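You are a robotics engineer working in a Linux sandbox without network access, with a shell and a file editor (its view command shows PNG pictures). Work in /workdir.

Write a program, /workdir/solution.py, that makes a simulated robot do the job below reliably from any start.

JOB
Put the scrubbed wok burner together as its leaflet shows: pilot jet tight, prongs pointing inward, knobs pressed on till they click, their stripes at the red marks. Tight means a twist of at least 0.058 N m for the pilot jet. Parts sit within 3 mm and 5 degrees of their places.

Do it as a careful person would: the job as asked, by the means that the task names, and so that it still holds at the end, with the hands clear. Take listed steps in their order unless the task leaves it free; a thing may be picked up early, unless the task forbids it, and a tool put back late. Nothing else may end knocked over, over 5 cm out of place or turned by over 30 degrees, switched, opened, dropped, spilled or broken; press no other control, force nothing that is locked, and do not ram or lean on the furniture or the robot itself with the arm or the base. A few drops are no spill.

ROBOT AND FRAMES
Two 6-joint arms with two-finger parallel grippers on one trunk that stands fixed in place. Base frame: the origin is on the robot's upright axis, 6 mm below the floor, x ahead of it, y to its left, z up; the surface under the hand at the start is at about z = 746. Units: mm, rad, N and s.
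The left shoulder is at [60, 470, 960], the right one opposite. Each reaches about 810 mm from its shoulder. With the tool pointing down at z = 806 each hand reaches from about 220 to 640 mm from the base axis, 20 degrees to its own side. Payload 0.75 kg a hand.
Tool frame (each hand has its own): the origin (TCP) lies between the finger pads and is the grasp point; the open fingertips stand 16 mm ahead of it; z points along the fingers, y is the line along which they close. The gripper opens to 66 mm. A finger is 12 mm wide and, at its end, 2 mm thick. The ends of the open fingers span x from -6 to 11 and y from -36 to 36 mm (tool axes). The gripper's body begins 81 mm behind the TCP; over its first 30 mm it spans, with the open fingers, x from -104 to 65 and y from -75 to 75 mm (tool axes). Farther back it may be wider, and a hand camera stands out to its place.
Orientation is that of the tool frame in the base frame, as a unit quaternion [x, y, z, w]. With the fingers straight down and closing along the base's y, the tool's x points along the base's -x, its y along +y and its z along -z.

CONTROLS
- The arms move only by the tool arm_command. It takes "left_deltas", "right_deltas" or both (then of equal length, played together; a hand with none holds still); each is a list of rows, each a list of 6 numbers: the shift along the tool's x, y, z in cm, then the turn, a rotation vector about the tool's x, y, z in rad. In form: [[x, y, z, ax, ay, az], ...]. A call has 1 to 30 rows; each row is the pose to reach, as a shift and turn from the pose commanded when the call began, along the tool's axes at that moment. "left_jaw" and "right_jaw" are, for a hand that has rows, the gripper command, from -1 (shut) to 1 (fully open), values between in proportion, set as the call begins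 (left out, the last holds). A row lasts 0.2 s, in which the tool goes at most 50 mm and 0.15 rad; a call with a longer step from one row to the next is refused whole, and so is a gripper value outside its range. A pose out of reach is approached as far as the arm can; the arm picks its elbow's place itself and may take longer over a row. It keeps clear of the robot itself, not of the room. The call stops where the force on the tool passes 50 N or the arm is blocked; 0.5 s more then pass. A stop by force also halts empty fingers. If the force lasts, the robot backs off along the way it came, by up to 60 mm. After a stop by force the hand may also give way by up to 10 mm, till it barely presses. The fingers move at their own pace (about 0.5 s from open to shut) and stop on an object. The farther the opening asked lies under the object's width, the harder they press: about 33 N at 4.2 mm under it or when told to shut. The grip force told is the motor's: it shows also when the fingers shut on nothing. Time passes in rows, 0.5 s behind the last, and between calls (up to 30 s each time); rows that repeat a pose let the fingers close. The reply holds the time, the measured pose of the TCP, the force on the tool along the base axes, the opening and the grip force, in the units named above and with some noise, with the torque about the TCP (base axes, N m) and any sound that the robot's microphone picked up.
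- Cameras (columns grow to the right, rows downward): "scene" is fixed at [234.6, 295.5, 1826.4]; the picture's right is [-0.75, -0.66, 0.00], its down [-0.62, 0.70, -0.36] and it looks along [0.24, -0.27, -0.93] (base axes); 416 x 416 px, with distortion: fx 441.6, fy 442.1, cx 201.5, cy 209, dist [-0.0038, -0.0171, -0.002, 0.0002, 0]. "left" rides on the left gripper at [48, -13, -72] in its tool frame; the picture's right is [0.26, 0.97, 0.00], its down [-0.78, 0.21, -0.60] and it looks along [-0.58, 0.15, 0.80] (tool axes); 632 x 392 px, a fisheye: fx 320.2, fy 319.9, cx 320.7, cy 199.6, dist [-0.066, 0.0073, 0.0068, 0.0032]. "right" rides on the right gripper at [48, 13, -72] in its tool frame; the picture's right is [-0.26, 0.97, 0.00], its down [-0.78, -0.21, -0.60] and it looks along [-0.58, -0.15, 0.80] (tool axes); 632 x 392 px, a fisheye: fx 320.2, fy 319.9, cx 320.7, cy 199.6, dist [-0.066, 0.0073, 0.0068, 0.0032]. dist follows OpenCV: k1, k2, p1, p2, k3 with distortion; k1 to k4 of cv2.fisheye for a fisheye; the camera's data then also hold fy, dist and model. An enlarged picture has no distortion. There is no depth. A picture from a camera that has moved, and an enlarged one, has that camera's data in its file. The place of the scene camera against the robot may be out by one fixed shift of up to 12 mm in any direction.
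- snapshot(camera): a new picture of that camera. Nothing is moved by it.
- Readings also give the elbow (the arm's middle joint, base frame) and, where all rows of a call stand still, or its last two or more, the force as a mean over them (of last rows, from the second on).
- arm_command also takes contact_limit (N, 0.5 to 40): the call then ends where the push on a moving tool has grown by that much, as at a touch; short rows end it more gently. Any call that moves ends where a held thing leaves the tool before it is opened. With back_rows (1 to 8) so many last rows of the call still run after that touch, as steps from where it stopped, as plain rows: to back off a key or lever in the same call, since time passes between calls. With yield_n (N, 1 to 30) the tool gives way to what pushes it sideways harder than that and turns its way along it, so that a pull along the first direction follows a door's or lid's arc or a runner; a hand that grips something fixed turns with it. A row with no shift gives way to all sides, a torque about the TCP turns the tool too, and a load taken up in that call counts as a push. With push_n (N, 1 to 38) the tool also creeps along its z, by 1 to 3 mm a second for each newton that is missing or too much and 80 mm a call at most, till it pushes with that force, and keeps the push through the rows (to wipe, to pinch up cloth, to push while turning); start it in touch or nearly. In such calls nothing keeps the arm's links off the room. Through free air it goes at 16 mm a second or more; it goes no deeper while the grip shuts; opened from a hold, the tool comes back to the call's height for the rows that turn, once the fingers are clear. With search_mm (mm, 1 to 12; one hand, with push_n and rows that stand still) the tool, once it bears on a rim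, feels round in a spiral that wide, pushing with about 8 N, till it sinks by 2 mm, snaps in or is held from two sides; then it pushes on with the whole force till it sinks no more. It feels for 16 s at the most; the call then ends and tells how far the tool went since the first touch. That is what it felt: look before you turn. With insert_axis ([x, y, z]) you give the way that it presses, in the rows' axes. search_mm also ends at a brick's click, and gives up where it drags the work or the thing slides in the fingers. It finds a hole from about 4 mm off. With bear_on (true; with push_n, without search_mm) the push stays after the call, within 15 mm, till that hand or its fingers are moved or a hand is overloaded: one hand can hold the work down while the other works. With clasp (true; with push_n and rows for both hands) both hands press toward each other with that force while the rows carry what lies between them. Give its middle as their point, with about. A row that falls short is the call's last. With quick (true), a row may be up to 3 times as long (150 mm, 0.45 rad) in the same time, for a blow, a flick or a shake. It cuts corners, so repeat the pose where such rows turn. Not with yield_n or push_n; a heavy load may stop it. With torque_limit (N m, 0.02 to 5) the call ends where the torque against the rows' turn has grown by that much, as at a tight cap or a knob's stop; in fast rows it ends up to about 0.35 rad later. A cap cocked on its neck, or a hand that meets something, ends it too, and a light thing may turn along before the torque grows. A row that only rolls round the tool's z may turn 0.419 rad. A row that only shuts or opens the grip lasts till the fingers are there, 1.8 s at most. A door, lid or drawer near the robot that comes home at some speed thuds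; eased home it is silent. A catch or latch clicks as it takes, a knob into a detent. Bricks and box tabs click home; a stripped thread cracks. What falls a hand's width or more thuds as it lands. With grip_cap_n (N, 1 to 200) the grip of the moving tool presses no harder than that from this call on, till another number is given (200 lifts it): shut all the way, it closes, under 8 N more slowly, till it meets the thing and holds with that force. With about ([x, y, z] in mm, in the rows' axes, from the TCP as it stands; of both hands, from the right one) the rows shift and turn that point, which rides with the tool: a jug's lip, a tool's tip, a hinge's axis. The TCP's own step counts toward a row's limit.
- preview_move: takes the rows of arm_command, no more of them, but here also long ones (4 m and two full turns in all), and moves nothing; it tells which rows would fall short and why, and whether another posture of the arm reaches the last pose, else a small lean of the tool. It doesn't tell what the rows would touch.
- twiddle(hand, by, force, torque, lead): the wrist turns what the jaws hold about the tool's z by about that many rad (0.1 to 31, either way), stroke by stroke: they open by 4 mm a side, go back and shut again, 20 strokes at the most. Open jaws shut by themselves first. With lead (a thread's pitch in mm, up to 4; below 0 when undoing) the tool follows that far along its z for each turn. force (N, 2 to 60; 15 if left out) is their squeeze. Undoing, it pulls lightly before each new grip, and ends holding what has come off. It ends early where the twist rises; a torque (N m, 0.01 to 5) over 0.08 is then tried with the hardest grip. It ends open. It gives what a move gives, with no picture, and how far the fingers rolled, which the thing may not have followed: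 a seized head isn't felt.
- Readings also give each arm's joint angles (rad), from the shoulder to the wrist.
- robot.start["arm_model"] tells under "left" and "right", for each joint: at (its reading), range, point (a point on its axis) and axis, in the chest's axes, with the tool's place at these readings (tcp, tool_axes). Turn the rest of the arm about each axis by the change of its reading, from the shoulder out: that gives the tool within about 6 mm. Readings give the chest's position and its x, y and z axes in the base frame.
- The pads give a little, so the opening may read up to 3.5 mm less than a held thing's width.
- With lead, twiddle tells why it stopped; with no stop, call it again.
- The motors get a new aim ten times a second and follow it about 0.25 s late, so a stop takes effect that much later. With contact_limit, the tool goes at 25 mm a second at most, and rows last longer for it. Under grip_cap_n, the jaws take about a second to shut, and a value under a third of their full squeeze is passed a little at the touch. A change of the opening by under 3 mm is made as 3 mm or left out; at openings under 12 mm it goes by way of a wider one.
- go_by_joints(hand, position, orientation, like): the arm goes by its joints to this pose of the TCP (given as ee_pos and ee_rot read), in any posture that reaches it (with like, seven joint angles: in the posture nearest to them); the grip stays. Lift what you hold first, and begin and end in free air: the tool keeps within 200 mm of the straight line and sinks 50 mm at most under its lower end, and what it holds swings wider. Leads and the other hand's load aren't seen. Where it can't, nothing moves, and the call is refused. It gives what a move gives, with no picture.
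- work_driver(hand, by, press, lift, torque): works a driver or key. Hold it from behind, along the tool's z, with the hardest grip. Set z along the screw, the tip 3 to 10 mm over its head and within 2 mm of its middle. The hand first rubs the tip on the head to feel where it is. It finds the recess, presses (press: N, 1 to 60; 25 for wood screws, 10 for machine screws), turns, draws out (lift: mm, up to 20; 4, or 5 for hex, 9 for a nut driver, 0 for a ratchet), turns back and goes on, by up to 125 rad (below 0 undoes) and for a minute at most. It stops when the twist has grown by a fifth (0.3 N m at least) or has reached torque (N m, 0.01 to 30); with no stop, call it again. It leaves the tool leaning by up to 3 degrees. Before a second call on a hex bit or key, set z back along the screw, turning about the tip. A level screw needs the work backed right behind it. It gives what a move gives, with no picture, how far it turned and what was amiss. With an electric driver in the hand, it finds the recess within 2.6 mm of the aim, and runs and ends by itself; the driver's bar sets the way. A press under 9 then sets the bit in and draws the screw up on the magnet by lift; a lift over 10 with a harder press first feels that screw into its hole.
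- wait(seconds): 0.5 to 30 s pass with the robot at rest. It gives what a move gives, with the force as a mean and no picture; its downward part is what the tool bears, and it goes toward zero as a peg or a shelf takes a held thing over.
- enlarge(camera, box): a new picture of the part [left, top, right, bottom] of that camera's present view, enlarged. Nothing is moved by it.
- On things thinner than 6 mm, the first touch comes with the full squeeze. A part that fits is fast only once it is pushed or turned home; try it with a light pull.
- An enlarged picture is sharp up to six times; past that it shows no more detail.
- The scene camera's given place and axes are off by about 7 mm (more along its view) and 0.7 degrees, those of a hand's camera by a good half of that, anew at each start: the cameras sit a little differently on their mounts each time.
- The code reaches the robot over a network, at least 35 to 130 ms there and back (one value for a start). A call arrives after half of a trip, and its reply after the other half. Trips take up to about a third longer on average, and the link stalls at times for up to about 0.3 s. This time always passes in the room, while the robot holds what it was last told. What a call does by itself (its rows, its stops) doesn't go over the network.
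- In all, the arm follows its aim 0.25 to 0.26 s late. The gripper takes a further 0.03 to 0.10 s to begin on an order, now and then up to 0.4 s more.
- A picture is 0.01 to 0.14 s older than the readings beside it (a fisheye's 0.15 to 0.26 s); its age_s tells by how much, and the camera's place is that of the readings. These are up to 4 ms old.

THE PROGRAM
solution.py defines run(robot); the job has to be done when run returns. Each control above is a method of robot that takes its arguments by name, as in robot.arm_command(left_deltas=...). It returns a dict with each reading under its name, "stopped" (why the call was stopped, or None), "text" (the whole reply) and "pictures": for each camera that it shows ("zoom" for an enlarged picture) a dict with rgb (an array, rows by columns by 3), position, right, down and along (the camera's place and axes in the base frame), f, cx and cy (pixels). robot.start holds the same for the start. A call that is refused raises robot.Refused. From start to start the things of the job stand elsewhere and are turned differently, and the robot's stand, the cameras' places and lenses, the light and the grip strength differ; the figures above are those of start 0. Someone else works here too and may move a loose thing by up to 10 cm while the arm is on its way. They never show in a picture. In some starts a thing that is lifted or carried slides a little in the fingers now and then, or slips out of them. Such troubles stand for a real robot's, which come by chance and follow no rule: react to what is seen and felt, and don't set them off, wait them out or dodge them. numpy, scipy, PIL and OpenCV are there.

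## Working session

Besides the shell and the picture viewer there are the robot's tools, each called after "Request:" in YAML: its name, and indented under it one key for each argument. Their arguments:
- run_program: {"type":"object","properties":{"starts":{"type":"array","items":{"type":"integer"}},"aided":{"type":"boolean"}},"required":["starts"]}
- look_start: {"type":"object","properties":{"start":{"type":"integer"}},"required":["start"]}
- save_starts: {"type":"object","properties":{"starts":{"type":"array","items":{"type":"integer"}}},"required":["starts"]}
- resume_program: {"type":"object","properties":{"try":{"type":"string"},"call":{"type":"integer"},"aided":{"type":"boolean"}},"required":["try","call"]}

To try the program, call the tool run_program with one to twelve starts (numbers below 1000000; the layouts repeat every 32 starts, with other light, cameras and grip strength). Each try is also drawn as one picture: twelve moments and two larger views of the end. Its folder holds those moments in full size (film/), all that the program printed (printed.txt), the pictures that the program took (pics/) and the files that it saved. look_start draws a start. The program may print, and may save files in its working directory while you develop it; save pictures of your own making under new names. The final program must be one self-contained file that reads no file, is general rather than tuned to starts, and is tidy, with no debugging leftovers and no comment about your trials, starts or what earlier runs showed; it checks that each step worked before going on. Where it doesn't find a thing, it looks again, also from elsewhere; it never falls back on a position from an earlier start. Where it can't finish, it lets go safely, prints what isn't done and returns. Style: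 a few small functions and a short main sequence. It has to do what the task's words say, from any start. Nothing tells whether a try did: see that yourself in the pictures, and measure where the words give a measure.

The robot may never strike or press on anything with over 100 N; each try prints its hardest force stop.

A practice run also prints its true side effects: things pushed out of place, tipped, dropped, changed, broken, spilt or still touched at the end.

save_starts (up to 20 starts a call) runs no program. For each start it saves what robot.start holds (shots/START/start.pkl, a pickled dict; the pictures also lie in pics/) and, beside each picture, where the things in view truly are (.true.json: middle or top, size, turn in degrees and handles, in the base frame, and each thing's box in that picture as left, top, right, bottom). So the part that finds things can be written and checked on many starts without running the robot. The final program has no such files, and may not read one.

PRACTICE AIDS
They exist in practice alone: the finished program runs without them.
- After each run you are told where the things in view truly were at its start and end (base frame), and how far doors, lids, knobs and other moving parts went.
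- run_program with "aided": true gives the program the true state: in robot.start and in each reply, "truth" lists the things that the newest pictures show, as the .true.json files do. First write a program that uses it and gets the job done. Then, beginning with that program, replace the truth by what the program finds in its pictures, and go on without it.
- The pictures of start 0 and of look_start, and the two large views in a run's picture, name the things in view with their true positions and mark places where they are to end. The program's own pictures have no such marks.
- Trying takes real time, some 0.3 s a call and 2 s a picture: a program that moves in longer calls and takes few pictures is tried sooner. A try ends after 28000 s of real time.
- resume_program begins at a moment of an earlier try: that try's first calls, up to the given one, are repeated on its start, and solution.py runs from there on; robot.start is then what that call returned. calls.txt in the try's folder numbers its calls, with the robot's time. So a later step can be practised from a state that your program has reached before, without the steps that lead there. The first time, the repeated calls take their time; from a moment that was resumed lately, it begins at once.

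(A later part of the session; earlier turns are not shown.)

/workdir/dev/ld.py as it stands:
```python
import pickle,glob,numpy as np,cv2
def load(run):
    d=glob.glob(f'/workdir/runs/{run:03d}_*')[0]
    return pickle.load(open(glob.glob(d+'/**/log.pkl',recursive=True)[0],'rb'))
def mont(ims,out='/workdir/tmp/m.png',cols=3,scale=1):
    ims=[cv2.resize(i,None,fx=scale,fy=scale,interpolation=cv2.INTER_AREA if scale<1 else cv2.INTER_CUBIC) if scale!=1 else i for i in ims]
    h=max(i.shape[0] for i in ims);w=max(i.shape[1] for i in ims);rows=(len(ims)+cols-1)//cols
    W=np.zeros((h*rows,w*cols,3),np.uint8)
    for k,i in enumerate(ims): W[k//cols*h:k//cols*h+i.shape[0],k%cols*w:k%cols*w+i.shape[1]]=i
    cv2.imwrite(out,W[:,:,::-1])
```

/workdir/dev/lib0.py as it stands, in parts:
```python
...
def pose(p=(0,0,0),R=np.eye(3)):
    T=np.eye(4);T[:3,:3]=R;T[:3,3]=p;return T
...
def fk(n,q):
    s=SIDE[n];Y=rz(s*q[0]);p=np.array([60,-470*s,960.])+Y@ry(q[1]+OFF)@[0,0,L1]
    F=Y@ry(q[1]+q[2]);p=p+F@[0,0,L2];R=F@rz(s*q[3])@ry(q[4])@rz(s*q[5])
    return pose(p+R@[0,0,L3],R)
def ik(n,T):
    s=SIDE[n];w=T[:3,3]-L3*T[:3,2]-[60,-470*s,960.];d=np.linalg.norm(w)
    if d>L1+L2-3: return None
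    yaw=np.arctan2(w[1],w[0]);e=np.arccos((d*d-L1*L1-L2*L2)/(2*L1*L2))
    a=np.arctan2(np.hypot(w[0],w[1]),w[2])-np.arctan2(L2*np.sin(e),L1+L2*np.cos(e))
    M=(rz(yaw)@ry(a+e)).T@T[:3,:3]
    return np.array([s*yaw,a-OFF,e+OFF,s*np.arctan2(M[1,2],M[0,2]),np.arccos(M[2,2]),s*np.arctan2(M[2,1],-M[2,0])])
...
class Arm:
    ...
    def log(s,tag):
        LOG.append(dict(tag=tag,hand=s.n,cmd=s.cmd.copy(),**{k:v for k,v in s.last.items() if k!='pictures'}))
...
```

Request:
run_program:
  starts: [1,2]
  aided: true

```text
start 1: the program crashed; ended at 58 s after 57 calls; force stops 0; side effects: none; picture: runs/011_start1/film.png
truly, at the start (base frame, mm): inner burner middle [506.0, -155.0, 777.0], turned -92.0 degrees; flame crown middle [651.0, -164.0, 769.0], turned 26.0 degrees; burner ring middle [656.0, -299.0, 774.0], turned 84.0 degrees; flame ring middle [512.0, -280.0, 765.0], turned -92.0 degrees; wind guard middle [586.0, 264.0, 780.0], turned 170.0 degrees; wok prong middle [448.0, 347.0, 798.0], turned -92.0 degrees; wok prong middle [446.0, 295.0, 798.0], turned -92.0 degrees; wok prong middle [445.0, 243.0, 798.0], turned -92.0 degrees; wok prong middle [443.0, 191.0, 798.0], turned -92.0 degrees; pilot jet middle [396.0, -173.0, 765.0], turned 48.0 degrees; gas knob middle [405.0, -238.0, 772.0], turned -106.0 degrees; gas knob middle [342.0, -279.0, 760.0], turned 120.0 degrees; wok burner body middle [548.0, 9.0, 789.0], turned -92.0 degrees; burner board middle [555.0, 9.0, 758.0], turned -92.0 degrees
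truly, at the end (base frame, mm): flame crown middle [651.0, -164.0, 769.0], turned 26.0 degrees; burner ring middle [656.0, -299.0, 774.0], turned 84.0 degrees; flame ring middle [512.0, -280.0, 765.0], turned -92.0 degrees; wind guard middle [586.0, 264.0, 780.0], turned 170.0 degrees; wok prong middle [448.0, 347.0, 798.0], turned -92.0 degrees; wok prong middle [446.0, 295.0, 798.0], turned -92.0 degrees; wok prong middle [445.0, 243.0, 798.0], turned -92.0 degrees; wok prong middle [443.0, 191.0, 798.0], turned -92.0 degrees; pilot jet middle [396.0, -173.0, 765.0], turned 48.0 degrees; gas knob middle [405.0, -238.0, 772.0], turned -106.0 degrees; gas knob middle [342.0, -279.0, 760.0], turned 120.0 degrees; wok burner body middle [548.0, 9.0, 789.0], turned -92.0 degrees; burner board middle [555.0, 9.0, 758.0], turned -92.0 degrees; wok burner leaflet middle [829.0, 1.0, 878.0], turned -92.0 degrees
ead [-12.8 -34.1  49.9 -25.6 -20.8 -15.9] err [  3.2  29.9 -14.1  -1.6  11.2   8.1] [3.8, 3.4, -1.5]
0.06 47.4 cmd [44. -4.  4. 36. 28. 36.] read [49.  -8.2  9.6 35.8 29.4 33.6] err [ 5.  -4.2  5.6 -0.2  1.4 -2.4] [-3.6, -3.5, 0.5]
0.005 48.6 cmd [49.  1. -1. 41. 33. 41.] read [49.  -3.3  3.9 37.  32.5 47. ] err [-0.  -4.3  4.9 -4.  -0.5  6. ] [-2.0, -2.8, -0.2]
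0.005 49.7 cmd [54.  6. -6. 46. 38. 46.] read [52.7  2.7 -2.  40.3 38.8 51.4] err [-1.3 -3.3  4.  -5.7  0.8  5.4] [-3.9, -3.0, 0.0]
0.01 50.9 cmd [ 64.  16. -16.  56.  48.  56.] read [ 65.1  15.1 -17.4  45.5  54.4  64.8] err [  1.1  -0.9  -1.4 -10.5   6.4   8.8] [-3.4, -3.7, 0.3]
0.01 52.1 cmd [ 74.  26. -26.  66.  58.  66.] read [ 70.3  20.4 -22.3  67.   60.7  62.6] err [-3.7 -5.6  3.7  1.   2.7 -3.4] [-2.2, -2.8, 0.0]
0.02 53.2 cmd [ 94.  46. -46.  86.  78.  86.] read [ 94.3  43.7 -44.1  78.5  84.9  87. ] err [ 0.3 -2.3  1.9 -7.5  6.9  1. ] [-3.3, -4.4, -0.9]
0.02 54.4 cmd [114.  66. -66. 106.  98. 106.] read [113.6  60.2 -57.4 104.4  93.5 101.5] err [-0.4 -5.8  8.6 -1.6 -4.5 -4.5] [-3.1, -2.6, 0.8]
0.001 55.5 cmd [115.  67. -67. 107.  99. 107.] read [113.3  61.3 -56.2 106.6  90.  101.7] err [-1.7 -5.7 10.8 -0.4 -9.  -5.3] [-3.1, -4.6, -0.2]
0.001 56.7 cmd [116.  68. -68. 108. 100. 108.] read [113.4  66.7 -71.9 107.  113.6 106.6] err [-2.6 -1.3 -3.9 -1.  13.6 -1.4] [-3.5, -3.2, -0.3]
0.001 57.9 cmd [117.  69. -69. 109. 101. 109.] read [113.6  68.3 -70.7 107.1 110.7 106.5] err [-3.4 -0.7 -1.7 -1.9  9.7 -2.5] [-3.4, -3.7, 0.8]
Traceback (most recent call last):
  File "solution.py", line 68, in run
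    try: main(robot)
         ~~~~^^^^^^^
  File "solution.py", line 92, in main
    q=q+d*u;step(f'{d}',q,hold=2)
            ~~~~^^^^^^^^^^^^^^^^^
  File "solution.py", line 79, in step
    R.last=robot.arm_command(right_deltas=[list(D[:3,3]/10)+list(Rot.from_matrix(D[:3,:3]).as_rotvec()) for D in Ds]);R.cmd=Ts[-1];R.log(tag)
           ~~~~~~~~~~~~~~~~~^^^^^^^^^^^^^^^^^^^^^^^^^^^^^^^^^^^^^^^^^^^^^^^^^^^^^^^^^^^^^^^^^^^^^^^^^^^^^^^^^^^^^^^^^
Refused: row 1 steps farther than a row can; nothing moved

start 2: the program crashed; ended at 58 s after 57 calls; force stops 0; side effects: none; picture: runs/011_start2/film.png
truly, at the start (base frame, mm): inner burner middle [483.0, -188.0, 778.0], turned 49.0 degrees; flame crown middle [682.0, -189.0, 769.0], turned 8.0 degrees; burner ring middle [657.0, -375.0, 774.0], turned 164.0 degrees; flame ring middle [514.0, -317.0, 766.0], turned 84.0 degrees; wind guard middle [648.0, 225.0, 781.0], turned -94.0 degrees; wok prong middle [464.0, 322.0, 799.0], turned -94.0 degrees; wok prong middle [461.0, 270.0, 799.0], turned -94.0 degrees; wok prong middle [458.0, 218.0, 799.0], turned -94.0 degrees; wok prong middle [455.0, 166.0, 799.0], turned -94.0 degrees; pilot jet middle [419.0, -140.0, 765.0], turned 95.0 degrees; gas knob middle [321.0, -194.0, 761.0], turned 111.0 degrees; gas knob middle [361.0, -382.0, 768.0], turned -39.0 degrees; wok burner body middle [553.0, -19.0, 789.0], turned -94.0 degrees; burner board middle [560.0, -20.0, 759.0], turned -94.0 degrees
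truly, at the end (base frame, mm): inner burner middle [483.0, -188.0, 778.0], turned 49.0 degrees; flame crown middle [682.0, -189.0, 769.0], turned 8.0 degrees; burner ring middle [657.0, -375.0, 774.0], turned 164.0 degrees; flame ring middle [514.0, -317.0, 766.0], turned 84.0 degrees; wind guard middle [648.0, 225.0, 781.0], turned -94.0 degrees; wok prong middle [464.0, 322.0, 799.0], turned -94.0 degrees; wok prong middle [461.0, 270.0, 799.0], turned -94.0 degrees; wok prong middle [458.0, 218.0, 799.0], turned -94.0 degrees; wok prong middle [455.0, 166.0, 799.0], turned -94.0 degrees; pilot jet middle [419.0, -140.0, 765.0], turned 95.0 degrees; gas knob middle [321.0, -194.0, 761.0], turned 111.0 degrees; gas knob middle [361.0, -382.0, 768.0], turned -39.0 degrees; wok burner body middle [553.0, -19.0, 789.0], turned -94.0 degrees; burner board middle [560.0, -20.0, 759.0], turned -94.0 degrees; wok burner leaflet middle [834.0, -37.0, 879.0], turned -94.0 degrees
. -32. -24.] read [-15.1 -36.5  56.3 -15.  -21.9 -28.8] err [ 0.9 27.5 -7.7  9.  10.1 -4.8] [4.7, 4.0, 0.4]
0.06 47.2 cmd [44. -4.  4. 36. 28. 36.] read [47.4 -7.8  9.1 29.6 26.5 39.9] err [ 3.4 -3.8  5.1 -6.4 -1.5  3.9] [-2.9, -3.3, 0.6]
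0.005 48.4 cmd [49.  1. -1. 41. 33. 41.] read [47.5 -0.  -2.5 38.6 42.  47.2] err [-1.5 -1.  -1.5 -2.4  9.   6.2] [-3.0, -2.8, -0.4]
0.005 49.5 cmd [54.  6. -6. 46. 38. 46.] read [52.8  3.7 -4.8 41.6 42.3 50.7] err [-1.2 -2.3  1.2 -4.4  4.3  4.7] [-2.8, -2.7, 0.5]
0.01 50.7 cmd [ 64.  16. -16.  56.  48.  56.] read [ 63.1  14.8 -16.8  47.5  54.2  61.5] err [-0.9 -1.2 -0.8 -8.5  6.2  5.5] [-3.2, -3.2, 0.1]
0.01 51.9 cmd [ 74.  26. -26.  66.  58.  66.] read [ 71.4  24.3 -27.5  66.3  63.4  66.1] err [-2.6 -1.7 -1.5  0.3  5.4  0.1] [-2.7, -3.7, 0.1]
0.02 53.0 cmd [ 94.  46. -46.  86.  78.  86.] read [ 94.4  42.1 -43.7  77.8  82.9  91.5] err [ 0.4 -3.9  2.3 -8.2  4.9  5.5] [-2.6, -4.4, -1.0]
0.02 54.2 cmd [114.  66. -66. 106.  98. 106.] read [112.3  62.1 -63.1 101.8 104.9 107.4] err [-1.7 -3.9  2.9 -4.2  6.9  1.4] [-3.1, -3.8, 0.2]
0.001 55.4 cmd [115.  67. -67. 107.  99. 107.] read [111.6  67.5 -70.6 102.9 106.1 110.9] err [-3.4  0.5 -3.6 -4.1  7.1  3.9] [-3.6, -5.0, 0.1]
0.001 56.5 cmd [116.  68. -68. 108. 100. 108.] read [114.1  68.7 -73.  101.2 108.6 116.4] err [-1.9  0.7 -5.  -6.8  8.6  8.4] [-2.5, -2.2, 0.2]
0.001 57.7 cmd [117.  69. -69. 109. 101. 109.] read [114.1  68.7 -73.  101.2 108.6 116.4] err [-2.9 -0.3 -4.  -7.8  7.6  7.4] [-2.5, -2.7, -0.2]
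Traceback (most recent call last):
  File "solution.py", line 68, in run
    try: main(robot)
         ~~~~^^^^^^^
  File "solution.py", line 92, in main
    q=q+d*u;step(f'{d}',q,hold=2)
            ~~~~^^^^^^^^^^^^^^^^^
  File "solution.py", line 79, in step
    R.last=robot.arm_command(right_deltas=[list(D[:3,3]/10)+list(Rot.from_matrix(D[:3,:3]).as_rotvec()) for D in Ds]);R.cmd=Ts[-1];R.log(tag)
           ~~~~~~~~~~~~~~~~~^^^^^^^^^^^^^^^^^^^^^^^^^^^^^^^^^^^^^^^^^^^^^^^^^^^^^^^^^^^^^^^^^^^^^^^^^^^^^^^^^^^^^^^^^
Refused: row 1 steps farther than a row can; nothing moved
```

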